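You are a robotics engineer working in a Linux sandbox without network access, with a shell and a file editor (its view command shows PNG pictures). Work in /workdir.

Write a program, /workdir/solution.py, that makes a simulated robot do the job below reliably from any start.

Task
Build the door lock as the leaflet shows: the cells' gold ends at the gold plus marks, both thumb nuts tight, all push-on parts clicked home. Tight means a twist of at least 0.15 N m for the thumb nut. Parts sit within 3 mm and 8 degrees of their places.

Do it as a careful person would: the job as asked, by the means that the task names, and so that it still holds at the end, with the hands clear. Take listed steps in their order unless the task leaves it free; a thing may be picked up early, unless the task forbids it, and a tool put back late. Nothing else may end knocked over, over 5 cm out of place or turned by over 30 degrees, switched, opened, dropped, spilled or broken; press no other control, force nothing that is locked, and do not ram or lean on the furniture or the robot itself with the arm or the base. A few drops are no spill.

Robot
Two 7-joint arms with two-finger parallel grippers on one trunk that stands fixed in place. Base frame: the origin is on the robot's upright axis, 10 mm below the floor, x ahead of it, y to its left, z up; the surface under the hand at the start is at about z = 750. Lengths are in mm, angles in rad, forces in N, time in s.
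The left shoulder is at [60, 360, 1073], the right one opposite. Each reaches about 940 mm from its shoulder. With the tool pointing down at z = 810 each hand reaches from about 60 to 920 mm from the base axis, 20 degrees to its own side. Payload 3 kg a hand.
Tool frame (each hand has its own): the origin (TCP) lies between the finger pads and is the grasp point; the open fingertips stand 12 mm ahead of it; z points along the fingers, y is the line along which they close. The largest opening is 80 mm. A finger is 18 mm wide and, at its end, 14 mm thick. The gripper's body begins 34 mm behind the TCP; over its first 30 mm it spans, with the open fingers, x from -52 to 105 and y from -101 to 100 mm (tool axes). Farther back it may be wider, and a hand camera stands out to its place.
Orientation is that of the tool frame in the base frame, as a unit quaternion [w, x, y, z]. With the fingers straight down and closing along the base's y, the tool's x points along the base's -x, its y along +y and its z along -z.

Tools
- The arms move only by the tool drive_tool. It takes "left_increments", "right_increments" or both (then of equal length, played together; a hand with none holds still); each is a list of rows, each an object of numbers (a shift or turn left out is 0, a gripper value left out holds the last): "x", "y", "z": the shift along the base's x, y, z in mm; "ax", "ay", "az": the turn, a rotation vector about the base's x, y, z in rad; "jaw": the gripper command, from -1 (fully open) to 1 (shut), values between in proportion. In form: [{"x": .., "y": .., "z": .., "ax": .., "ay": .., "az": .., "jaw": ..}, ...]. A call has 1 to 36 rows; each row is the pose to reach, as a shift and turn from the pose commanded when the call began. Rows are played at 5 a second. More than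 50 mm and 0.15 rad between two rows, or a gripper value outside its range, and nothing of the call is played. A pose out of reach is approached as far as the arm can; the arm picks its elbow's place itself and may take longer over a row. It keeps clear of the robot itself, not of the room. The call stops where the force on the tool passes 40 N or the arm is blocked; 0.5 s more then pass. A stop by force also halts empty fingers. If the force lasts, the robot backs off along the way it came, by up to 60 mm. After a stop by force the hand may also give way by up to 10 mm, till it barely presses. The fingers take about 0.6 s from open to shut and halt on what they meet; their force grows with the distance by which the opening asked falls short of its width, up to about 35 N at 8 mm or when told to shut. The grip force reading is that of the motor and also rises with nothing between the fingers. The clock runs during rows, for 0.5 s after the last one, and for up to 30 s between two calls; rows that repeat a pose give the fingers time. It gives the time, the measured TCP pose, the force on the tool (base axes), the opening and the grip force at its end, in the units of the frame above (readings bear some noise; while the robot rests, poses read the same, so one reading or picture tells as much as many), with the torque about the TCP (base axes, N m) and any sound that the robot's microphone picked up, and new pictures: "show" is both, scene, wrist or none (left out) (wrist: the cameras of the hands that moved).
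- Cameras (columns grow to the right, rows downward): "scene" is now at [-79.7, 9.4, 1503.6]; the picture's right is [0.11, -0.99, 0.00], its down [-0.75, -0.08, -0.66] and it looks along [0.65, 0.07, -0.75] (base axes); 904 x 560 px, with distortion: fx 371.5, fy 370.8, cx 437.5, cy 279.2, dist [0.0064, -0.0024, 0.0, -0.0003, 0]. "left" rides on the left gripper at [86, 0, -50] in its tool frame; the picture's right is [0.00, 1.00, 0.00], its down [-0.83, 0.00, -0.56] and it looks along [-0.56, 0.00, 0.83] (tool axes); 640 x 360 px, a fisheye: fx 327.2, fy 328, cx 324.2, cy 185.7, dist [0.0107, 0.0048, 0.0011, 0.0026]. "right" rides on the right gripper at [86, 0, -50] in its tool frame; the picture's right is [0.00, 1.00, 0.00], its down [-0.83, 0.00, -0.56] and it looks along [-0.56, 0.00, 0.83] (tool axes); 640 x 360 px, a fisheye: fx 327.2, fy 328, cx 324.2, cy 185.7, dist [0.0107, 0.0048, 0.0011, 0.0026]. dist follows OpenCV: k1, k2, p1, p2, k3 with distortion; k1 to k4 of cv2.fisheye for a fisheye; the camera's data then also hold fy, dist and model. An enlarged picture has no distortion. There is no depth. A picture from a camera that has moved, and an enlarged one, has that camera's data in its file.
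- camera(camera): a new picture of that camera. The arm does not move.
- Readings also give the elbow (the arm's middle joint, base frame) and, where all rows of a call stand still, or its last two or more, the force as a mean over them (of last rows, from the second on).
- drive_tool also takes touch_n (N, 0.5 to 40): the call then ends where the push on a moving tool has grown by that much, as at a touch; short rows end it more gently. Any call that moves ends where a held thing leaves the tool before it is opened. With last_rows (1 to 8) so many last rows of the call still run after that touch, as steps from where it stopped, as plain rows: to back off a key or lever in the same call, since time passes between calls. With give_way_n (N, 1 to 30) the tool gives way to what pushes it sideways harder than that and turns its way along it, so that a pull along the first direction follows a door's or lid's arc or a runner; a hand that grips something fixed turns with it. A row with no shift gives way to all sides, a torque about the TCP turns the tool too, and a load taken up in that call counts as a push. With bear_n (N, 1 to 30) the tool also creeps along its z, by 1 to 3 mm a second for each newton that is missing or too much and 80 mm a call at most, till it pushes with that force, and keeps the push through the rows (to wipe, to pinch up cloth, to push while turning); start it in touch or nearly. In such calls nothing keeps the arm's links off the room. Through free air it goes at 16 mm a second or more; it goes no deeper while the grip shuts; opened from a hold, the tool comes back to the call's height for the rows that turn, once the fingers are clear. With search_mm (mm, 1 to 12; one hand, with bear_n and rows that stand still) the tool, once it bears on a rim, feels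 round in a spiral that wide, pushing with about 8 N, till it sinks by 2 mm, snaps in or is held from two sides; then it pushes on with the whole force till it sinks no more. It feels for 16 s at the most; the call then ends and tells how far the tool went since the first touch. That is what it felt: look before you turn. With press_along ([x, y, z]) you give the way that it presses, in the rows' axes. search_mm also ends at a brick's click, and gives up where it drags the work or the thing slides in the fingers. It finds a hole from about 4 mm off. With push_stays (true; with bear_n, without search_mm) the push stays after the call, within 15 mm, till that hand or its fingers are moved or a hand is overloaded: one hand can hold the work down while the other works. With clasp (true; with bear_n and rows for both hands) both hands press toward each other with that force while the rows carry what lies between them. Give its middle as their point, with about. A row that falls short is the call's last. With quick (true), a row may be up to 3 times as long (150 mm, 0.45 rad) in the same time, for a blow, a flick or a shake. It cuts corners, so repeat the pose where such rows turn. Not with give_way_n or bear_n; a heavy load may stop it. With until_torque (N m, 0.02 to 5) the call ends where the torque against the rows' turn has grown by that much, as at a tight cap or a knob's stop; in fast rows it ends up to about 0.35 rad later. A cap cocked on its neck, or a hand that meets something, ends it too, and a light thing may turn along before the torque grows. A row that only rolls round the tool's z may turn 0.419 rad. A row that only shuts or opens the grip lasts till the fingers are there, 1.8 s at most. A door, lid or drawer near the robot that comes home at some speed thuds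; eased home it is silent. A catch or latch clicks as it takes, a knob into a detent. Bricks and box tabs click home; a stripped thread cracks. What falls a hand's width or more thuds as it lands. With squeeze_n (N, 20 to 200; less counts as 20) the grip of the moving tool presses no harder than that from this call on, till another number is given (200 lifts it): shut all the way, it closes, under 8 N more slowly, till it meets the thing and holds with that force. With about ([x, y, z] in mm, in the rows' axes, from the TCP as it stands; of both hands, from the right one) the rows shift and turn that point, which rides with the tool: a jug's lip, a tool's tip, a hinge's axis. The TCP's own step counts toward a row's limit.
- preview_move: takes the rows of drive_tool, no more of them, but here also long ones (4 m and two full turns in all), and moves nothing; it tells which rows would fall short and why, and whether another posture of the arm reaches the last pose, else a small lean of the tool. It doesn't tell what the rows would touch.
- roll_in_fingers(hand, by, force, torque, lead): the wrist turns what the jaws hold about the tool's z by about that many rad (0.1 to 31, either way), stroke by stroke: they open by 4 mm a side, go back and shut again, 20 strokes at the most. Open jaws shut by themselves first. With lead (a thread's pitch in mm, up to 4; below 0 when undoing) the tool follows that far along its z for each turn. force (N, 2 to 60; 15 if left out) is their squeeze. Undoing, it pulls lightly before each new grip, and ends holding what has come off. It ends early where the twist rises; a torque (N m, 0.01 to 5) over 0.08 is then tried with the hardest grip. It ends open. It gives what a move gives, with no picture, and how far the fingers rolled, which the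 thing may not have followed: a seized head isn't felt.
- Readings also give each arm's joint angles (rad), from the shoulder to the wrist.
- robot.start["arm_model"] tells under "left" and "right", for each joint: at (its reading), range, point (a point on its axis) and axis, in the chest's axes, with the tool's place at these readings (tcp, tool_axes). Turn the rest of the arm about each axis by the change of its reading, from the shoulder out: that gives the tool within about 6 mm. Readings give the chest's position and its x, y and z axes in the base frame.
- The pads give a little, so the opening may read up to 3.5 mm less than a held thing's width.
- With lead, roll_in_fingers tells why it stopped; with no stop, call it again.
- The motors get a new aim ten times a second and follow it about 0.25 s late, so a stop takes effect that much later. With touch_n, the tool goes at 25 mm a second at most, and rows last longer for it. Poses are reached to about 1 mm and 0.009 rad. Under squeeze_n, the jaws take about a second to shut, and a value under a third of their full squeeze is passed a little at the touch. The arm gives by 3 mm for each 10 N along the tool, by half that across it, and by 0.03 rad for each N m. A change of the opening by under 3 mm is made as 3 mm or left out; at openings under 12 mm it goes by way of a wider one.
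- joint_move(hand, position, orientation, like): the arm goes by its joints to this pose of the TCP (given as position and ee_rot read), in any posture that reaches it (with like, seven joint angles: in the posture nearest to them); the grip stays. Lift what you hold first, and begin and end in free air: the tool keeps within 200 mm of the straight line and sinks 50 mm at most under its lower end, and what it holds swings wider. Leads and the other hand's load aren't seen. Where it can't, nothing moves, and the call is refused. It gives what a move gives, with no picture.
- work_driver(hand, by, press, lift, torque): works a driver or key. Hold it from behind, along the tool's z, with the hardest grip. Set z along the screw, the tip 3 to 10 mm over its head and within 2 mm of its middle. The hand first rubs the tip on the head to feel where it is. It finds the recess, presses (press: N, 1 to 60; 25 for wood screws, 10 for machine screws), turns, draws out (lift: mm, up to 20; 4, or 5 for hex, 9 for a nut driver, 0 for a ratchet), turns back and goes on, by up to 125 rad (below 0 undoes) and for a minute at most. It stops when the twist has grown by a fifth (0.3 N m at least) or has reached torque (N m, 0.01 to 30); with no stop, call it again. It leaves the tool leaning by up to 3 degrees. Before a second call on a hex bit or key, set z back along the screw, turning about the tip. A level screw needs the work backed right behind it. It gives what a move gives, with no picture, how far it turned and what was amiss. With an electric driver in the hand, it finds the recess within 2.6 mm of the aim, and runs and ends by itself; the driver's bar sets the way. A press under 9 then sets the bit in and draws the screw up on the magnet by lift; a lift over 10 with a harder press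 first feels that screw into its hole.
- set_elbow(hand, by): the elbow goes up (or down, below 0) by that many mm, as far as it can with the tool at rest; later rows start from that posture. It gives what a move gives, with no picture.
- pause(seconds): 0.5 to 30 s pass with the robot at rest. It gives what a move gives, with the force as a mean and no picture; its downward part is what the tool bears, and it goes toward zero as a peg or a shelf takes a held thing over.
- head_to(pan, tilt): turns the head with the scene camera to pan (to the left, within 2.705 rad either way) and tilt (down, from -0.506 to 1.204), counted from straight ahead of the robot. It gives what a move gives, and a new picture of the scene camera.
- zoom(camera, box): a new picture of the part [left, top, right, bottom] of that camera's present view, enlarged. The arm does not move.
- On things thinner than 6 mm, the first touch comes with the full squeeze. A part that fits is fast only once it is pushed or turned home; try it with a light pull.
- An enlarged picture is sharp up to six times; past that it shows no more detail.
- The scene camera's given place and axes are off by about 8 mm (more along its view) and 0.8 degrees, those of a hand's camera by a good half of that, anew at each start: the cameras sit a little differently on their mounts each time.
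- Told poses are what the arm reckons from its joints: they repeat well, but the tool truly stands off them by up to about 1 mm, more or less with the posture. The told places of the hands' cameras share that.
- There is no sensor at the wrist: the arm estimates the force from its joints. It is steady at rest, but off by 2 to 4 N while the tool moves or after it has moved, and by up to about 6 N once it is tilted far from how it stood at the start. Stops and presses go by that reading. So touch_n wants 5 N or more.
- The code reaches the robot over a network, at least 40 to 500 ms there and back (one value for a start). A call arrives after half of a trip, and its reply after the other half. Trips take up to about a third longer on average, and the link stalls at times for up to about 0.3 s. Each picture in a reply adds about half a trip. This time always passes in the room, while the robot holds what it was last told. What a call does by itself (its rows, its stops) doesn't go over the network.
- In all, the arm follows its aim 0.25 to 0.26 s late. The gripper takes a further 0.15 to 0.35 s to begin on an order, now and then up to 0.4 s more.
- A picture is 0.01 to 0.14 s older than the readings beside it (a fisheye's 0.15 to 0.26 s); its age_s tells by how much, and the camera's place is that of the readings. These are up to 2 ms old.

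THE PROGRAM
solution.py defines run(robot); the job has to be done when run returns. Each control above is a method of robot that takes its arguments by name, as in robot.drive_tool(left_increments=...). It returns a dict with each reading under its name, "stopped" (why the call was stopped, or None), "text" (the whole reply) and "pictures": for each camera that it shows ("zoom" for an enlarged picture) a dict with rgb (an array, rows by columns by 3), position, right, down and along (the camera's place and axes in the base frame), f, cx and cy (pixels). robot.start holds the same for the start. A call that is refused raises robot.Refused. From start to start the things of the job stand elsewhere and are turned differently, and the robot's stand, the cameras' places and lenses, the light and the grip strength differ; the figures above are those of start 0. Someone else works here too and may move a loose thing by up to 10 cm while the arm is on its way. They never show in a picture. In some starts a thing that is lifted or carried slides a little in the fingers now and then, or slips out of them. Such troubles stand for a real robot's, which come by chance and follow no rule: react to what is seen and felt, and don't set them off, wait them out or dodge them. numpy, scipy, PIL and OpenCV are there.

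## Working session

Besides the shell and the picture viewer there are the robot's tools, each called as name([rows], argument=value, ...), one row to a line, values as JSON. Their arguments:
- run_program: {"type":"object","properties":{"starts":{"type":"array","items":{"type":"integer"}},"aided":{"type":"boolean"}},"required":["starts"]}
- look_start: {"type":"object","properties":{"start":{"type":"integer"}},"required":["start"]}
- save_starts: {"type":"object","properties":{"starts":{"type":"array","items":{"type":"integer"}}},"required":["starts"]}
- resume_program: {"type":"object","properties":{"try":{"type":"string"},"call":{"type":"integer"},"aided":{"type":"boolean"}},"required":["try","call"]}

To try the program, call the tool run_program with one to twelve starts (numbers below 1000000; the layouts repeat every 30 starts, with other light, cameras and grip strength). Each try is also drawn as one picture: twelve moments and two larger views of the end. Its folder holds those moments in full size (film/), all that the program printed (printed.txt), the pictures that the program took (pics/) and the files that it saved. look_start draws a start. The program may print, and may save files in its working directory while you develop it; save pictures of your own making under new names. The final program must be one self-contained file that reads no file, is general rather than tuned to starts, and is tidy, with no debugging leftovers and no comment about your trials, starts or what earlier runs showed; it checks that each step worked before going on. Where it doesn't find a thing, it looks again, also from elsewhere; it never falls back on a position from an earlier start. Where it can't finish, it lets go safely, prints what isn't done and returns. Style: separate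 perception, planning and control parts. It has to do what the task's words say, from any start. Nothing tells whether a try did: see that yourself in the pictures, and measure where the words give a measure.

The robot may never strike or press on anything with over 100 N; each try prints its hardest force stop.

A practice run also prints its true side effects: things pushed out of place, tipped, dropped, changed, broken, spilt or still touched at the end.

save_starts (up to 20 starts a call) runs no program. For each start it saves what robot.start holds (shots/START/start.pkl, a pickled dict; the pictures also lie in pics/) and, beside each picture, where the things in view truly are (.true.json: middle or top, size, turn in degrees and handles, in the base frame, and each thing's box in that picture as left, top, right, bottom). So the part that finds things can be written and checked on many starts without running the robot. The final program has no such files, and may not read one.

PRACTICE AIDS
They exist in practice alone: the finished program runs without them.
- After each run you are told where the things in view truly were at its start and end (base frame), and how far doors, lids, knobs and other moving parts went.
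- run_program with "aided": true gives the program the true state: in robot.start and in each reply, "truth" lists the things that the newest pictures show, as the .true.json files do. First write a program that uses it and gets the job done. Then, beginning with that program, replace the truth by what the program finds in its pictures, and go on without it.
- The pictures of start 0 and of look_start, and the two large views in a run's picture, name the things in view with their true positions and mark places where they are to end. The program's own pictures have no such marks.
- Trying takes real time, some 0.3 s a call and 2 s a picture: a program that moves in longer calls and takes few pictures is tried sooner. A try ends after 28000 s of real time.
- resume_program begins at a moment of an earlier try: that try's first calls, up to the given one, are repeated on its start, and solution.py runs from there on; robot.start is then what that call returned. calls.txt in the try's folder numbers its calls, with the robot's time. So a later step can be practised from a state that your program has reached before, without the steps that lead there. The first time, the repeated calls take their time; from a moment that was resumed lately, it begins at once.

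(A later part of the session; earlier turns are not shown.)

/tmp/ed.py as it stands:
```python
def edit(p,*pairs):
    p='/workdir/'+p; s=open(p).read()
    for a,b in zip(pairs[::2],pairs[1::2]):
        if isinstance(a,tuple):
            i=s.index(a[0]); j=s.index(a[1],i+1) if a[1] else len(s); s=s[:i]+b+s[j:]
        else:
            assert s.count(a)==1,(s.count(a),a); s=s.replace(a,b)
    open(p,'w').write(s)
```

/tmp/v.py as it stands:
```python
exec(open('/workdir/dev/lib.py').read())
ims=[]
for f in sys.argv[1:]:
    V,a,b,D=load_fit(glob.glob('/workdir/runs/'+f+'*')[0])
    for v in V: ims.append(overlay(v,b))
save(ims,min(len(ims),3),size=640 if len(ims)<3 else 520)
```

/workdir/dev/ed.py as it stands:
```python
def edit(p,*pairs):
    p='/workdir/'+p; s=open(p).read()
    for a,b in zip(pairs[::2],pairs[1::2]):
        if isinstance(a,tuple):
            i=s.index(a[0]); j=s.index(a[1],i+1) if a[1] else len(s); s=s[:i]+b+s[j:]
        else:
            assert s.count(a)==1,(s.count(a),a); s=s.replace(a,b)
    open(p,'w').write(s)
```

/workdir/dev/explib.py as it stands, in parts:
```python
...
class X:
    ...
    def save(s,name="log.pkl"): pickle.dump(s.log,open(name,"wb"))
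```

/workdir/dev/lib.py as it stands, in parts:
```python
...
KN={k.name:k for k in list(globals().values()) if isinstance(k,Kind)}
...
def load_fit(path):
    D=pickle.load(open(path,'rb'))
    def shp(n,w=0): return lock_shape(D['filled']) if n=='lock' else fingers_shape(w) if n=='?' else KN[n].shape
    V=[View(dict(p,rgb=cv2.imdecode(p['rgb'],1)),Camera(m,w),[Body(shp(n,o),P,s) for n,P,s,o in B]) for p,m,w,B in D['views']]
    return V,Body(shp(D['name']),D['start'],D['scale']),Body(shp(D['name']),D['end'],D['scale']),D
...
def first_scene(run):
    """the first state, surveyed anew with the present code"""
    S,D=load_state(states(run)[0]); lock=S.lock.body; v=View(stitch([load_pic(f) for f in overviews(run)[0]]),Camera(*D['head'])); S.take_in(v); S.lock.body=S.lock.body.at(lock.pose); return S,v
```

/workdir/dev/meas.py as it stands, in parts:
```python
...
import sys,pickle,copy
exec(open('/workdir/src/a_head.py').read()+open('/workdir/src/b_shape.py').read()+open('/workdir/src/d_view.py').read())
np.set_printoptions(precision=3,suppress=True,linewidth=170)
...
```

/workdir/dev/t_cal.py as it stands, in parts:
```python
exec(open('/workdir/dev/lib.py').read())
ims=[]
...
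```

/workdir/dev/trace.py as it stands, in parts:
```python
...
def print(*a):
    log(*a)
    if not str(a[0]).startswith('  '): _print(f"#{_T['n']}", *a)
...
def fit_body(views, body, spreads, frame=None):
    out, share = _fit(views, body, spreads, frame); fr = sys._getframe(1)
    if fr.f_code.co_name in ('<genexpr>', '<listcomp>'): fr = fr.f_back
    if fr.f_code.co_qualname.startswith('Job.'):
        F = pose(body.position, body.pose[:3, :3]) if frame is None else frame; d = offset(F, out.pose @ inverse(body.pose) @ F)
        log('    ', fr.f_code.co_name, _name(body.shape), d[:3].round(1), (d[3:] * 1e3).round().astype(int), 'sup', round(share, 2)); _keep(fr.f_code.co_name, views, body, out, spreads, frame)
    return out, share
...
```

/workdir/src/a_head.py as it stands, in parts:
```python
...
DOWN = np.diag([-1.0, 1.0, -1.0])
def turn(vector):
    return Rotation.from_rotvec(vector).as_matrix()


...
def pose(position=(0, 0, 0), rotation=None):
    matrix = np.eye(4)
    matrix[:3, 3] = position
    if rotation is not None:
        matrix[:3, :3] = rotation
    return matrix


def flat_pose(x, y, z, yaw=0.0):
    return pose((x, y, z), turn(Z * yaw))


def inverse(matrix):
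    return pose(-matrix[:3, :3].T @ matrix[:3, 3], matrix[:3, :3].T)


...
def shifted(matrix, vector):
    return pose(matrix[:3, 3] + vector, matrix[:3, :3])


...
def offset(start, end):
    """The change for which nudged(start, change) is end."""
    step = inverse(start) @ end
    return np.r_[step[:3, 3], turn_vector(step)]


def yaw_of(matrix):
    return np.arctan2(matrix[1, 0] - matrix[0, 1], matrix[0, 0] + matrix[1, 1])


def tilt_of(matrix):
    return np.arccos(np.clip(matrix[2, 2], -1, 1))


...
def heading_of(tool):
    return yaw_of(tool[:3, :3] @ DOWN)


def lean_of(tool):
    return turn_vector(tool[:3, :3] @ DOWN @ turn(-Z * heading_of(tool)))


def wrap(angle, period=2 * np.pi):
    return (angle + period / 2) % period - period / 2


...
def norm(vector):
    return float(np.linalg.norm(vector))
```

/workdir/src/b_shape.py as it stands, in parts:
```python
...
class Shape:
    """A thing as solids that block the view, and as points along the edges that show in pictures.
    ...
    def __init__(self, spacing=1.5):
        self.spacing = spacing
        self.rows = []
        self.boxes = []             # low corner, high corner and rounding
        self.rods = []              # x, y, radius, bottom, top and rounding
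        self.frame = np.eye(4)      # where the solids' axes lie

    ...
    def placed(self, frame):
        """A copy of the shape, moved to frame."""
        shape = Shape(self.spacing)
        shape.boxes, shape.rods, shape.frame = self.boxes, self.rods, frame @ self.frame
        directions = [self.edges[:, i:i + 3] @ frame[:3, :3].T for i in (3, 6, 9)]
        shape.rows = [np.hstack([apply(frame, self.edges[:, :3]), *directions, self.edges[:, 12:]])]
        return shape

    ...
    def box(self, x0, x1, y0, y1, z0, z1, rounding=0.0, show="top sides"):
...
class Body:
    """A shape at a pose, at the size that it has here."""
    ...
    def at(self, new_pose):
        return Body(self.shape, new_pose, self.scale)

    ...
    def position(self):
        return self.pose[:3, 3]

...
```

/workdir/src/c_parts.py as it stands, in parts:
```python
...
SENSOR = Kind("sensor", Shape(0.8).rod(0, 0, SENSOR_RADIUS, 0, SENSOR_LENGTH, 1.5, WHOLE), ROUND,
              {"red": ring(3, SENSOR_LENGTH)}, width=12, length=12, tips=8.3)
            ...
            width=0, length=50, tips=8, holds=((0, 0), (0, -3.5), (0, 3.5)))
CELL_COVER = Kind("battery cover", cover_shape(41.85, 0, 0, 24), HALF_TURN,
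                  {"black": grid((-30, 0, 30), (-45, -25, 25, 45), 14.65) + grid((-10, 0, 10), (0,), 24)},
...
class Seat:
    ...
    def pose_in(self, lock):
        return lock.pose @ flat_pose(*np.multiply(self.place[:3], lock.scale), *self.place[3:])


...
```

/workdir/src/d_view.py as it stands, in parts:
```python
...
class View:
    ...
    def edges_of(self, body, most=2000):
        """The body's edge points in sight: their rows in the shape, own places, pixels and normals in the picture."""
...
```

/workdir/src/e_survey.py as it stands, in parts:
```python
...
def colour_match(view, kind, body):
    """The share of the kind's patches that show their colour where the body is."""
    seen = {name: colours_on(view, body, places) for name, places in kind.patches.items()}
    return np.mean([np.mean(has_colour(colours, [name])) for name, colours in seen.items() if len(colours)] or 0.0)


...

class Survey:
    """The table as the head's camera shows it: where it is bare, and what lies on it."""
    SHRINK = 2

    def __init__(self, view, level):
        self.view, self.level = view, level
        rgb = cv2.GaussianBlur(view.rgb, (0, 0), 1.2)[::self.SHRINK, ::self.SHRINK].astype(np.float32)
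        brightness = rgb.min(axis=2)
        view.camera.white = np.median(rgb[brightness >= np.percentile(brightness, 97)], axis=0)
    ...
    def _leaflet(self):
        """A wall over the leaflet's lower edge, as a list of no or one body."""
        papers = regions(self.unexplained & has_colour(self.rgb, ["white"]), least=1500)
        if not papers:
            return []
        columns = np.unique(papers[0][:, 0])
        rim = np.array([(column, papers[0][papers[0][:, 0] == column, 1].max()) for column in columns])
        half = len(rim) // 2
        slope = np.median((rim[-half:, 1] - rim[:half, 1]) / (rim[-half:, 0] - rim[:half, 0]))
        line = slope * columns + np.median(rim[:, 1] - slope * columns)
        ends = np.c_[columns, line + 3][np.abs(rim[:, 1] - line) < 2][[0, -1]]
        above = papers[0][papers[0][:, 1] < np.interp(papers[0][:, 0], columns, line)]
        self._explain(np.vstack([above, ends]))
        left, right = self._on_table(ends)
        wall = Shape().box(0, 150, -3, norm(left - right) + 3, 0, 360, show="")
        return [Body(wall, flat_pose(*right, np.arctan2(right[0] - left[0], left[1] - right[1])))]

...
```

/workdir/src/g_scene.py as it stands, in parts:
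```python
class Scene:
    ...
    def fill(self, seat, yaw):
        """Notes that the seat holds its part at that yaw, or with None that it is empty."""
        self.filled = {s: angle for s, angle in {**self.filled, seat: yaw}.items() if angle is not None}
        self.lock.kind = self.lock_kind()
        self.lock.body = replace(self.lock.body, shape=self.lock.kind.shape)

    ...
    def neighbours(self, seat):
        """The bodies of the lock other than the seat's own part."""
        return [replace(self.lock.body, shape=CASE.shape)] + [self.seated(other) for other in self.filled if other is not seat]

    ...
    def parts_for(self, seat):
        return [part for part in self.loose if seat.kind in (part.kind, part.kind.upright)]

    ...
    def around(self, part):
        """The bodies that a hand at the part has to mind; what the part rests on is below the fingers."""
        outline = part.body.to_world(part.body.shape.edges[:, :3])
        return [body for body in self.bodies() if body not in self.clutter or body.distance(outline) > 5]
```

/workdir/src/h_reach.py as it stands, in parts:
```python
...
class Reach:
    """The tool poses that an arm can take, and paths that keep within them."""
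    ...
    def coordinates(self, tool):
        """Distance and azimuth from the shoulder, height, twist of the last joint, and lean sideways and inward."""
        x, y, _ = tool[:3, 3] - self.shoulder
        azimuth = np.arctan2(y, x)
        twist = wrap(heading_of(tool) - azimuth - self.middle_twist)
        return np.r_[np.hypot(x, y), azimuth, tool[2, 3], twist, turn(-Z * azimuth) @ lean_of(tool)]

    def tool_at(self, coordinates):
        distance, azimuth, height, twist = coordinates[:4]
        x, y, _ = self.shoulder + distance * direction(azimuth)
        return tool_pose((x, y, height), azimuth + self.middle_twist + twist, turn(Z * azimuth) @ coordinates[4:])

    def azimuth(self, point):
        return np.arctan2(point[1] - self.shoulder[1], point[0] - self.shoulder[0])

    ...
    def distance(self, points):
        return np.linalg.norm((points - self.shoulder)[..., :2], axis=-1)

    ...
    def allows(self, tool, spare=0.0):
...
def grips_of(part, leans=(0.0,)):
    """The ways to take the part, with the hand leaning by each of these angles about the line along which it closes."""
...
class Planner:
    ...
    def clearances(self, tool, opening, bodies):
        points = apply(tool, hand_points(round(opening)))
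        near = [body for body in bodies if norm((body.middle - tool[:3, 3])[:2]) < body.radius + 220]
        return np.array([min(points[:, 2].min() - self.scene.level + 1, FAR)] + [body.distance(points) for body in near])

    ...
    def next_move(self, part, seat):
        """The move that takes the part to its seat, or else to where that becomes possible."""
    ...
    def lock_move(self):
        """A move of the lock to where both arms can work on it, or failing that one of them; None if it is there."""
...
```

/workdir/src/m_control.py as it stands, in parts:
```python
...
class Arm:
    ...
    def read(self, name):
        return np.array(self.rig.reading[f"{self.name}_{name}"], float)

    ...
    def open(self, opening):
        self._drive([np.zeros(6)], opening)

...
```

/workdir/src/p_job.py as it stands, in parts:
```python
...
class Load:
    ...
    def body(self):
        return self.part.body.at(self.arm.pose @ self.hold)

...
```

```bash
cd /workdir && cat > /tmp/e.py <<'E'
exec(open('/workdir/dev/ed.py').read())
edit('src/e_survey.py','''"""A wall over the leaflet's lower edge, as a list of no or one body."""''','''"""The leaflet with the room behind it, leaning back from its lower edge, as a list of no or one body."""''',
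'wall = Shape().box(0, 150, -3, norm(left - right) + 3, 0, 360, show="")','wall = Shape().box(0, 150, -3, norm(left - right) + 3, 0, 340, show="").placed(pose(rotation=turn(Y * LEAFLET_LEAN)))',
'class Survey:','LEAFLET_LEAN = 0.46\n\n\nclass Survey:')
edit('src/b_shape.py','        self.rows = []\n','        self.rows = [np.zeros((0, 13))]\n')
E
python /tmp/e.py; cat > dev/t_plan.py <<'E'
exec(open('/workdir/dev/lib.py').read())
for f in sys.argv[1:]:
    S,_=first_scene(f.split('/')[-1])
    R=[Reach(1),Reach(-1)]; out=[]
    def say(m,t):
        if not m.seat or m.cost>6 or time.time()-t>3: out.append(f"{m.part.kind.name[:6]}:{'LR'[R.index(m.reach)]}{m.cost:.0f}"+'w'*round(m.grip.weakness)+('' if m.seat else f"[{norm(lean_of(m.part.body.pose@m.grip.pose)):.2f}]")+(f"({time.time()-t:.0f}s)" if time.time()-t>3 else ''))
    t=time.time(); m=Planner(S,R).lock_move()
    if m: say(m,t); S.lock.body=S.lock.body.at(m.goal)
    for seat in S.seats:
        if not S.parts_for(seat): out.append('MISSING '+seat.kind.name); continue
        part=S.parts_for(seat)[0]
        for k in range(4):
            t=time.time(); m=Planner(S,R).next_move(part,seat)
            if m is None: out.append('FAIL '+part.kind.name+str(part.body.position.round())); break
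            say(m,t)
            if m.seat: break
            if tilt_of(m.goal)>0.5: part.kind=part.kind.upright; part.body=Body(SENSOR.shape,flat_pose(*m.goal[:2,3],S.level),S.scale)
            else: part.body=part.body.at(m.goal)
        S.loose.remove(part); S.fill(seat,yaw_of(inverse(S.lock.body.pose)@seat.pose_in(S.lock.body)))
    print(f.split('start')[-1],' '.join(out),flush=True)
E
export OMP_NUM_THREADS=1; python dev/t_plan.py runs/028_start{5,9,8} > /tmp/p1 & python dev/t_plan.py runs/028_start{10,1,7} > /tmp/p2; wait; cat /tmp/p1 /tmp/p2; grep -E "^#(2[01][0-9]|220) " runs/028_start10/trace.txt | tail -3 | cut -c1-150
```

```text
5 case:L2[0.25] lying :L5[0.44] motor:L3[0.25] button:R8[0.70] FAIL relay[ 882. -109.  750.]
9 circui:L6www FAIL deadbolt[897. 312. 744.] white :L3[0.25] lying :R6[0.44]
8 case:L1[0.00] yellow:L6[0.70] white :L3[0.25] lying :L4[0.25] lying :L6[0.44] cell:R6www[0.25]
10 case:L4[0.45] lying :R5[0.44] FAIL gear cover[930. 421. 748.] FAIL cell[ 758. -136.  748.] FAIL cell[ 752. -198.  748.] batter:R4[0.25]
1 case:R1[0.00] circui:L7www white :L3[0.25] lying :L4[0.25] lying :L5[0.44] gear c:L5[0.45]
7 case:L1[0.00] circui:L6www lying :L5[0.44]
#220 386s      inspect motor [ 1.1  0.2 -0. ] [ 5 -7  1] sup 0.93
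#220 386s == 7 gear cover real 487
#220 386s Setback in fitting the gear cover: no way was found to bring the gear cover to its seat
```

```bash
cd /workdir && cat > /tmp/d.py <<'E'
exec(open('/workdir/dev/lib.py').read())
R=[Reach(1),Reach(-1)]
for s,name,xy in ((5,'relay',(882,-109)),(9,'deadbolt',(897,312)),(10,'gear cover',(930,421)),(10,'cell',(758,-136))):
    S,_=first_scene(f'028_start{s}'); P=Planner(S,R); part=min(S.loose,key=lambda p:norm(p.body.position[:2]-xy)); r=min(R,key=lambda r:r.distance(part.body.position))
    print(name,'dist',r.distance(part.body.position).round(),'yaw rel',wrap(yaw_of(part.body.pose)-r.azimuth(part.body.position)).round(2))
    here=S.around(part)
    for g in grips_of(part,(0,0.25,-0.25,0.45,-0.45,0.6,-0.6,0.7,-.7,0.85)):
        if g.weakness or abs(g.pose[1,3])>1 and name=='cell' and abs(g.pose[:3,3]@Y+g.pose[1,2]*7)>1: continue
        t=part.body.pose@g.pose; c=r.coordinates(t); gaps=P.clearances(t,g.width+14,here)
        if c[5]<-0.01 or name=='cell' and abs(c[5])<.01: print('  ',round(offset(pose(rotation=DOWN@turn(-Z*heading_of(g.pose))),g.pose)[4],2),'tw,side,in',c[3:].round(2),r.allows(t,5),r.allows(t,0),gaps[gaps<14].round(1))
E
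OMP_NUM_THREADS=1 python /tmp/d.py
```

```text
relay dist 860.0 yaw rel 0.24
   -0.25 tw,side,in [-0.55  0.06 -0.24 -0.  ] False False [10.8 11.7  6.9]
   -0.45 tw,side,in [-0.55  0.11 -0.44  0.  ] True True [10.8 12.2  6.9]
   -0.6 tw,side,in [-0.54  0.14 -0.58 -0.  ] True True [-3.9 12.4  6.9]
   -0.7 tw,side,in [-0.54  0.17 -0.68 -0.  ] True True [-14.5  12.6   5.4   6.9   4.2]
   0.25 tw,side,in [ 1.02 -0.24 -0.06  0.  ] False False [10.8  6.8 -9. ]
   0.45 tw,side,in [ 1.02 -0.44 -0.11 -0.  ] False False [10.8  6.8 -2.5]
   0.6 tw,side,in [ 1.02 -0.58 -0.14 -0.  ] False False [10.8  6.8  1.7]
   0.7 tw,side,in [ 1.02 -0.68 -0.16  0.  ] False False [10.8 10.2  6.8  4.3]
   0.85 tw,side,in [ 1.02 -0.83 -0.2  -0.  ] False False [10.8  4.3  6.8  5.2]
   0.25 tw,side,in [ 2.6   0.06 -0.24 -0.  ] False False [10.8 11.7  6.9  5.7]
   0.45 tw,side,in [ 2.6   0.11 -0.44  0.  ] False True [10.8 12.2  6.9]
   0.6 tw,side,in [ 2.6   0.14 -0.58  0.  ] False True [10.8 12.4  6.9]
   0.7 tw,side,in [ 2.6   0.17 -0.68  0.  ] False False [10.8 12.6  6.9]
   0.85 tw,side,in [ 2.6   0.2  -0.83 -0.  ] False False [10.8  7.   6.9]
   -0.25 tw,side,in [-2.12 -0.24 -0.06  0.  ] False False [10.8  6.8 -9. ]
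   -0.45 tw,side,in [-2.12 -0.44 -0.11 -0.  ] False False [10.8 -0.2  6.8 -2.5]
   -0.6 tw,side,in [-2.12 -0.58 -0.14 -0.  ] False False [-3.9 -2.   6.8  1.7]
   -0.7 tw,side,in [-2.12 -0.68 -0.16 -0.  ] False False [-14.5  -1.    6.8   4.3]
deadbolt dist 839.0 yaw rel 2.41
   0.25 tw,side,in [-3.09 -0.17 -0.19 -0.  ] False False [ 13.    1.9 -28.9]
   0.45 tw,side,in [-3.09 -0.3  -0.33 -0.  ] False False [ 13.    1.9 -16.4]
   0.6 tw,side,in [-3.09 -0.4  -0.45 -0.  ] False False [13.   1.9 -5.4]
   0.7 tw,side,in [-3.09 -0.47 -0.52 -0.  ] False False [13.   1.9  2.5]
   0.85 tw,side,in [-3.09 -0.57 -0.63  0.  ] False False [13.   1.9]
   0.25 tw,side,in [-1.52  0.19 -0.17 -0.  ] False False [ 13.    1.6 -46.3]
   0.45 tw,side,in [-1.51  0.34 -0.3   0.  ] True True [ 13.    1.6 -47.4]
   0.6 tw,side,in [-1.51  0.45 -0.4   0.  ] True True [ 13.    1.6 -48.1]
   0.7 tw,side,in [-1.51  0.52 -0.47  0.  ] True True [ 13.    1.6 -49.2]
   0.85 tw,side,in [-1.51  0.64 -0.56 -0.  ] False False [ 13.    1.6 -51.7]
   -0.25 tw,side,in [ 0.05 -0.17 -0.19 -0.  ] False False [13.   1.9]
   -0.45 tw,side,in [ 0.05 -0.3  -0.33 -0.  ] True True [13.   1.9]
   -0.6 tw,side,in [ 0.05 -0.4  -0.45  0.  ] True True [-1.7  1.9]
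   -0.7 tw,side,in [ 0.05 -0.47 -0.52  0.  ] True True [-12.3   1.9]
   -0.25 tw,side,in [ 1.63  0.19 -0.17 -0.  ] False False [ 13.    1.6 -46.3]
   -0.45 tw,side,in [ 1.63  0.34 -0.3   0.  ] True True [ 13.    1.6 -47.4]
   -0.6 tw,side,in [ 1.63  0.45 -0.4   0.  ] True True [ -1.7   1.6 -48.1]
   -0.7 tw,side,in [ 1.63  0.52 -0.47  0.  ] True True [-12.3   1.6 -49.2]
gear cover dist 872.0 yaw rel 2.37
   0.25 tw,side,in [ 3.13 -0.18 -0.18 -0.  ] False False [1.6]
   0.45 tw,side,in [ 3.13 -0.32 -0.32  0.  ] False False [1.6]
   0.6 tw,side,in [ 3.13 -0.43 -0.42 -0.  ] False False [1.6]
   0.7 tw,side,in [ 3.13 -0.5  -0.49  0.  ] False False [1.6]
   0.85 tw,side,in [ 3.13 -0.61 -0.59 -0.  ] False False [1.6]
   0.25 tw,side,in [-1.58  0.17 -0.18  0.  ] False False [1.6]
   0.45 tw,side,in [-1.58  0.31 -0.32  0.  ] False False [1.6]
   0.6 tw,side,in [-1.58  0.42 -0.43  0.  ] False False [1.6]
   0.7 tw,side,in [-1.58  0.49 -0.5   0.  ] False False [1.6]
   0.85 tw,side,in [-1.58  0.6  -0.61 -0.  ] False False [1.6]
   -0.25 tw,side,in [-0.01 -0.18 -0.18 -0.  ] False False [1.6]
   -0.45 tw,side,in [-0.01 -0.32 -0.32 -0.  ] False False [1.6]
   -0.6 tw,side,in [-0.01 -0.43 -0.42 -0.  ] False False [2.1 1.6]
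   -0.7 tw,side,in [-0.02 -0.5  -0.49 -0.  ] False False [-8.5  1.6]
   -0.25 tw,side,in [ 1.56  0.17 -0.18 -0.  ] False False [1.6]
   -0.45 tw,side,in [ 1.56  0.31 -0.32  0.  ] False False [1.6]
   -0.6 tw,side,in [ 1.56  0.42 -0.43 -0.  ] False False [2.2 1.6]
   -0.7 tw,side,in [ 1.56  0.49 -0.5  -0.  ] False False [-8.4  0.9]
cell dist 733.0 yaw rel -0.41
   0.0 tw,side,in [ 0.37 -0.   -0.    0.  ] True True [8.8 7.5]
   -0.25 tw,side,in [ 0.38  0.23 -0.1   0.  ] True True [8.8 7.5]
   -0.45 tw,side,in [ 0.38  0.41 -0.18  0.  ] True True [ 8.8  7.5 -4.8 12.7]
   -0.6 tw,side,in [ 0.38  0.55 -0.24  0.  ] True True [-5.8  7.5  9.6  2.1 13.9  4. ]
   -0.7 tw,side,in [ 0.38  0.64 -0.28 -0.  ] False False [-16.4   7.5   3.9   2.4  10.6   3.3]
   0.0 tw,side,in [-2.77 -0.   -0.    0.  ] False False [8.8 7.5]
   0.25 tw,side,in [-2.76  0.23 -0.1  -0.  ] False False [8.8 7.5]
   0.45 tw,side,in [-2.76  0.41 -0.18  0.  ] False False [8.8 7.5]
   0.6 tw,side,in [-2.76  0.55 -0.24  0.  ] False False [8.8 7.5]
   0.7 tw,side,in [-2.76  0.64 -0.28  0.  ] False False [8.8 7.5]
   0.85 tw,side,in [-2.76  0.78 -0.33  0.  ] False False [ 8.8  7.5 10.3  6.8 10.5]
   -0.45 tw,side,in [ 0.37  0.41 -0.18  0.  ] True True [ 8.8  7.5 -4.8 12.5]
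   -0.6 tw,side,in [ 0.38  0.55 -0.24  0.  ] True True [-5.8  7.5  8.4  5.5 11.3  3. ]
   0.45 tw,side,in [-2.77  0.41 -0.18  0.  ] False False [8.8 7.5]
   0.6 tw,side,in [-2.77  0.55 -0.24  0.  ] False False [8.8 7.5]
```

```bash
cd /workdir && python - <<'E'
exec(open('/workdir/dev/lib.py').read())
R=[Reach(1),Reach(-1)]
T=json.load(open(glob.glob('shots/10/pics/*scene.true.json')[0])); print(str(T)[:420])
out=[]
for s in range(30):
    seen={}
    for f in glob.glob(f'shots/{s}/pics/*.true.json'):
        T=json.load(open(f)); T=T if isinstance(T,list) else T.get('things',T)
        for t in T:
            p=t.get('middle') or t.get('top')
            if p: seen[t['name']]=np.array(p)
    out+=[(round(min(r.distance(p) for r in R)),s,n,p[:2].round()) for n,p in seen.items() if 'leaf' not in n]
print([f'{d} s{s} {n} {p}' for d,s,n,p in sorted(out,key=lambda o:-o[0])[:22]])
r=R[0]
for z in (745,775):
  for side in (0,1):
    print(z,side,[(l,max([d for d in range(700,950,2) if r.allows(r.tool_at(np.r_[d,0,z,0,l*.707*side,-l*(1-.293*side),0]),2)] or [0])) for l in (0,.15,.25,.35,.45,.55,.7,.85,1,1.15)])
E
```

```text
{'time_s': 0.0, 'things': [{'name': 'door lock case', 'centre': [845.0, 68.0, 768.0], 'size': [206.0, 113.0, 39.0], 'yaw': 117.0, 'tilt': 0, 'foot_top_z': [748.0, 787.0], 'box': [436, 224, 514, 267]}, {'name': 'steel deadbolt', 'centre': [536.0, 325.0, 757.0], 'size': [69.0, 23.0, 19.0], 'yaw': 121.0, 'tilt': 0, 'foot_top_z': [748.0, 767.0], 'box': [346, 306, 375, 322]}, {'name': 'black spindle gear', 'centre': [686.
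[]
745 0 [(0, 792), (0.15, 818), (0.25, 834), (0.35, 848), (0.45, 860), (0.55, 870), (0.7, 878), (0.85, 880), (1, 874), (1.15, 862)]
745 1 [(0, 792), (0.15, 810), (0.25, 822), (0.35, 832), (0.45, 840), (0.55, 848), (0.7, 856), (0.85, 0), (1, 0), (1.15, 0)]
775 0 [(0, 796), (0.15, 824), (0.25, 840), (0.35, 856), (0.45, 868), (0.55, 878), (0.7, 888), (0.85, 890), (1, 886), (1.15, 876)]
775 1 [(0, 796), (0.15, 816), (0.25, 828), (0.35, 838), (0.45, 846), (0.55, 854), (0.7, 864), (0.85, 0), (1, 0), (1.15, 0)]
```

```bash
cd /workdir && python - <<'E'
exec(open('/workdir/dev/lib.py').read())
R=[Reach(1),Reach(-1)]
out=[]
for s in range(30):
    seen={}
    for f in glob.glob(f'shots/{s}/pics/*.true.json'):
        for t in json.load(open(f))['things']:
            if 'centre' in t: seen[t['name'],tuple(t['centre'])]=np.array(t['centre'])
    out+=[(round(min(r.distance(p) for r in R)),s,n[0],p[:2].astype(int)) for n,p in seen.items() if 'leaf' not in n[0]]
print(len(out),[f'{d} s{s} {n} {p}' for d,s,n,p in sorted(out,key=lambda o:-o[0])[:16]])
E
```

```text
480 ['880 s14 gear cover [940 346]', '877 s3 bronze knob [ 910 -144]', '874 s10 gear cover [932 422]', '867 s14 white drive gear [871  54]', '857 s2 black spindle gear [861  55]', '856 s14 green circuit board [894 169]', '845 s8 yellow worm gear [905 361]', '845 s12 white drive gear [828   8]', '842 s3 white drive gear [882 178]', '841 s9 steel deadbolt [899 309]', '838 s10 door lock case [845  68]', '838 s20 gear cover [882 195]', '836 s24 gear cover [894 418]', '833 s24 bronze knob [819  16]', '825 s17 steel deadbolt [808 -12]', '824 s28 small motor [884 366]']
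```

save_starts(starts=[40,70,100])

```text
shots/40: start.pkl, pics/000_scene.true.json, pics/000_right.true.json, pics/000_left.true.json
shots/70: start.pkl, pics/000_scene.true.json, pics/000_right.true.json, pics/000_left.true.json
shots/100: start.pkl, pics/000_scene.true.json, pics/000_right.true.json, pics/000_left.true.json
```

```bash
cd /workdir && python - <<'E'
import json,glob
for s in (10,40,70,100):
    T=json.load(open(glob.glob(f'shots/{s}/pics/*scene.true.json')[0]))['things']
    print(s,[(t['name'][:9],t['centre'],t['yaw'],t['size'][0]) for t in T if t['name'] in('gear cover','door lock case')])
E
```

```text
10 [('door lock', [845.0, 68.0, 768.0], 117.0, 206.0), ('gear cove', [932.0, 422.0, 760.0], 140.0, 123.0)]
40 [('door lock', [845.0, 68.0, 768.0], 117.0, 206.0), ('gear cove', [932.0, 422.0, 760.0], 140.0, 123.0)]
70 [('door lock', [845.0, 68.0, 768.0], 117.0, 206.0), ('gear cove', [932.0, 422.0, 760.0], 140.0, 123.0)]
100 [('door lock', [845.0, 68.0, 768.0], 117.0, 206.0), ('gear cove', [932.0, 422.0, 760.0], 140.0, 123.0)]
```

```bash
cd /workdir
grep -E "^#(33[0-9]|35[0-9]|36[0-9]|37[0-9]|44[3-6]|47[0-9]|49[0-9]|50[01]) " runs/028_start6/trace.txt | grep -v see_load | awk '!s[$1 $3]++' | cut -c1-110 | head -40; OMP_NUM_THREADS=1 python /tmp/v.py 028_start6/fits/0446_insp 028_start6/fits/0445_find 028_start3/fits/0613_insp 028_start3/fits/0684_insp 028_start7/fits/0665_insp 028_start12/fits/0613_insp
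```

```text
#332 671s      spot thumb nut [ 1.1 -0.5 -1.7] -3 sup 0.82 col 0.83
#335 676s      take thumb nut [ 1.4  0.4 -2.3] [ 0  0 -1] sup 0.65
#338 679s      took True width -1.2 42.5
#339 679s    ! drive_tool stopped in row 10 (right hand): the held thing left the tool; the commanded pose is 
#339 679s    DROP thumb nut [587.3, -107.1, 776.9]
#339 682s Setback in fitting the thumb nut: the right arm was stopped: stopped in row 10 (right hand): the hel
#350 690s   survey 11 of 11 lock 1.49 []
#350 690s == 8 thumb nut real 784
#350 690s   move thumb nut right [614. -84. 736.] -> seat lean 0.0 cost 1.7 weak 0.0
#353 708s      spot thumb nut [ 1.9 -2.4 -1.8] -4 sup 0.83 col 1.0
#356 712s      take thumb nut [ 0.6  1.3 -1.9] [ 0  0 -1] sup 0.71
#359 716s      took True width -0.9 42.5
#362 720s      find_lock lock [-1.5  0.3  0.3] [ 1 -1 -2] sup 0.62
#364 727s        lower 15.3 True [-0.7 -0.9  1.9] [ 0.1 -0.5  0.7]
#364 727s      sunk thumb nut True [-0.7 -0.9  1.9]
#367 730s      find_lock lock [-0.3 -0.2  0.1] [ 1 -1 -2] sup 0.58
#370 736s      find_lock lock [ 0.1  0.1 -0. ] [-1  0  1] sup 0.67
#371 736s      tighten thumb nut [-0.   0.   0.2] [ 0 -1  0] sup 0.58
#377 748s      find_lock lock [-0.1  0.6  0.1] [ 0  0 -3] sup 0.67
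#378 748s      tighten thumb nut [ 0.1 -0.2 -0.4] [1 0 0] sup 0.53
#443 858s    ! roll_in_fingers stopped: the twist at the wrist rose to the torque asked for
#443 872s      twist True the twist at the wrist rose to the torque asked for 0.297 2 [ 0.52  0.45 -0.09  2.34
#445 874s      find_lock lock [-0.2  0.2 -0.2] [1 1 3] sup 0.59
#446 874s      inspect thumb nut [ 3.2 -0.5 -0.2] [ -6 -16   3] sup 0.62
#446 874s Setback in fitting the thumb nut: the thumb nut sits askew
#470 917s      tighten thumb nut [-0.  -0.   0.2] [0 0 0] sup 0.27
#472 920s    ! drive_tool stopped in row 1 (right hand): the force on the tool passed its limit at 43 N (the r
#476 930s      find_lock lock [-0.5 -0.6 -0.1] [ 0  1 -2] sup 0.69
#477 930s      tighten thumb nut [ 0.  -0.1 -0.1] [0 0 0] sup 0.27
#479 934s Setback in fitting the thumb nut: the thumb nut is not tight
#491 945s   survey 10 of 10 lock 1.48 []
#491 945s == 8 thumb nut real 1130
#493 961s      find_lock lock [-1.2  0.2  0.3] [ 2 -1 -3] sup 0.64
#496 967s      find_lock lock [ 0.1  0.4 -0.2] [-1  0  3] sup 0.69
#497 967s      tighten thumb nut [-0.  -0.1  1.3] [0 0 0] sup 0.28
#500 971s    ! drive_tool stopped in row 3 (right hand): the force on the tool passed its limit at 40 N (the r
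#500 973s Setback in fitting the thumb nut: the right arm was stopped: stopped in row 3 (right hand): the forc
#501 973s    ! drive_tool stopped in row 4 (right hand): the held thing left the tool; the commanded pose is n
#501 973s    DROP None [419.8, 500.2, 1119.9]
#501 974s Setback in fitting the thumb nut: the right arm was stopped: stopped in row 4 (right hand): the held
```

View /tmp/a.png

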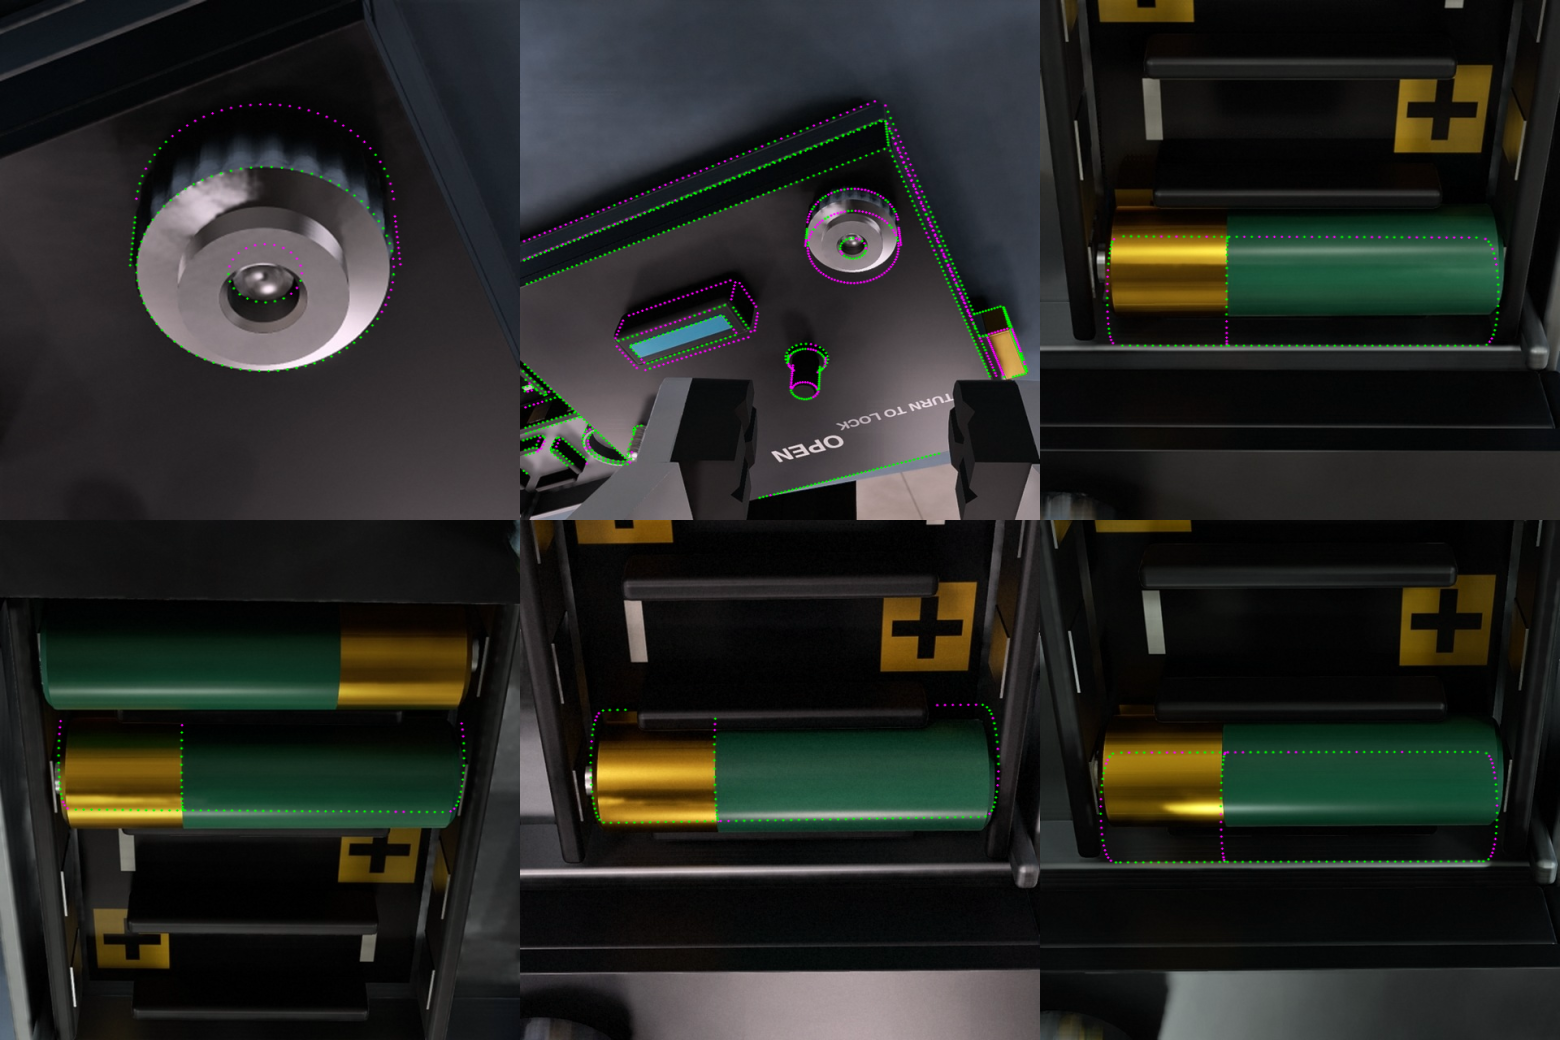

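```bash
cd /workdir
cat > /tmp/v2.py <<'E'
exec(open('/workdir/dev/lib.py').read())
ims=[];got={}
for f in sorted(glob.glob('/workdir/runs/028_start[27]/fits/*_take.pkl')):
    V,a,b,D=load_fit(f)
    if D['name'] in ('relay','motor','knob','buzzer'): ims.append(V[1].rgb)
save(ims,4,size=340)
E
OMP_NUM_THREADS=1 python /tmp/v2.py
```

```text
(no output)
```

View /tmp/a.png

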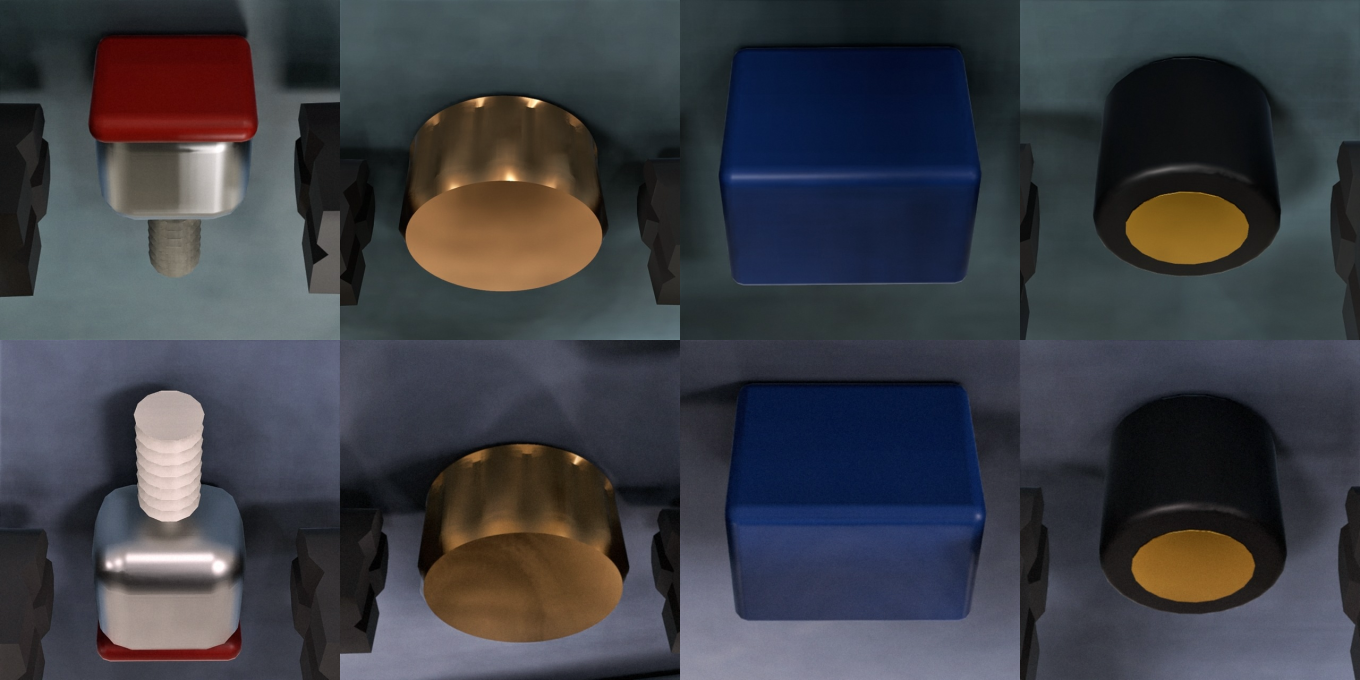

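```bash
cd /workdir && cp -r src dev/src_028 && cat > /tmp/s.py <<'E'
exec(open('/workdir/dev/lib.py').read())
from collections import defaultdict
if sys.argv[1]=='a':
    C=defaultdict(list)
    for f in sorted(glob.glob('/workdir/runs/028_start*/fits/*_find_lock.pkl')):
        D=pickle.load(open(f,'rb')); B=D['views'][0][3]
        if len(B)<2 or B[1][0] not in('gear cover','battery cover','knob','deadbolt'): continue
        V,a,b,D=load_fit(f); C[B[1][0]].append(len(V[0].edges_of(b,9999)[0]))
    for k,v in C.items(): print(k,sorted(v))
else:
    C=defaultdict(list)
    for f in sorted(glob.glob('/workdir/runs/028_start[237]/fits/*_inspect.pkl')+glob.glob('/workdir/runs/028_start12/fits/*_inspect.pkl')):
        V,a,b,D=load_fit(f); k=KN[D['name']]; r=[]
        for g in (a,a.at(shifted(a.pose,Z*5))):
            c,s=fit_body(V,g,(.5,.5,.3,.01,.01,.02)); r+=[s,norm(c.position-g.position)]
            if g is a: r.append(colour_match(V[0],k,c))
        C[k.name].append(r)
    for k,v in C.items(): v=np.array(v); print(k,'sup',v[:,0].min().round(2),'move',v[:,1].max().round(1),'col',v[:,2].min().round(2),'| off: sup',np.sort(v[:,3])[-4:].round(2),v[np.argsort(v[:,3])[-4:],4].round(1))
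E
export OMP_NUM_THREADS=1; python /tmp/s.py a > /tmp/p1 & python /tmp/s.py b; wait; cat /tmp/p1
```

```text
circuit board sup 0.78 move 0.3 col 0.94 | off: sup [0.43 0.49 0.6  0.72] [1.4 1.4 2.1 1.8]
deadbolt sup 0.87 move 1.0 col 1.0 | off: sup [0.64 0.68 0.75 0.87] [2.8 1.8 1.4 1.5]
yellow gear sup 0.86 move 0.3 col 1.0 | off: sup [0.52 0.55 0.62 0.69] [0.2 0.4 0.3 0.4]
white gear sup 0.81 move 0.4 col 0.73 | off: sup [0.41 0.43 0.56 0.59] [0.3 0.3 0.3 0.4]
black gear sup 0.78 move 0.4 col 1.0 | off: sup [0.4  0.42 0.45 0.52] [0.5 0.6 0.7 0.4]
sensor sup 0.9 move 0.7 col 1.0 | off: sup [0.51 0.6  0.74 0.75] [0.7 0.1 0.5 0.7]
motor sup 0.89 move 0.7 col 1.0 | off: sup [0.61 0.64 0.71 0.73] [0.6 0.2 0.3 0.1]
gear cover sup 0.71 move 0.3 col 0.61 | off: sup [0.41 0.46 0.53 0.54] [1.  1.1 1.  1. ]
thumb nut sup 0.86 move 0.6 col 1.0 | off: sup [0.35 0.53 0.56 0.57] [0.1 0.6 0.2 0.4]
button sup 0.93 move 0.4 col 0.83 | off: sup [0.11 0.19 0.28 0.54] [0.2 0.2 0.3 0.2]
knob sup 0.8 move 0.4 col 0.92 | off: sup [0.15 0.35 0.37 0.53] [0.4 0.6 0.4 0.4]
relay sup 0.8 move 0.5 col 1.0 | off: sup [0.38 0.54 0.58 0.62] [0.2 1.  0.3 0.4]
buzzer sup 0.86 move 0.5 col 1.0 | off: sup [0.35 0.44 0.58 0.6 ] [0.3 0.3 0.4 0.4]
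cell sup 0.62 move 1.5 col 0.75 | off: sup [0.83 0.85 0.86 0.9 ] [0.4 0.9 2.  1. ]
battery cover sup 0.79 move 0.6 col 0.87 | off: sup [0.49 0.52 0.56 0.63] [0.6 1.9 2.4 1.1]
deadbolt [1007, 1013, 1035, 1107, 1121, 1127, 1144, 1179, 1204, 1314, 1628]
gear cover [0, 0, 0, 0, 0, 0, 0, 0, 293, 294, 309, 319, 890, 1211, 1341]
knob [1229, 1294, 1329, 1351, 1384, 1509]
battery cover [876, 879, 1152, 1169, 1182]
```

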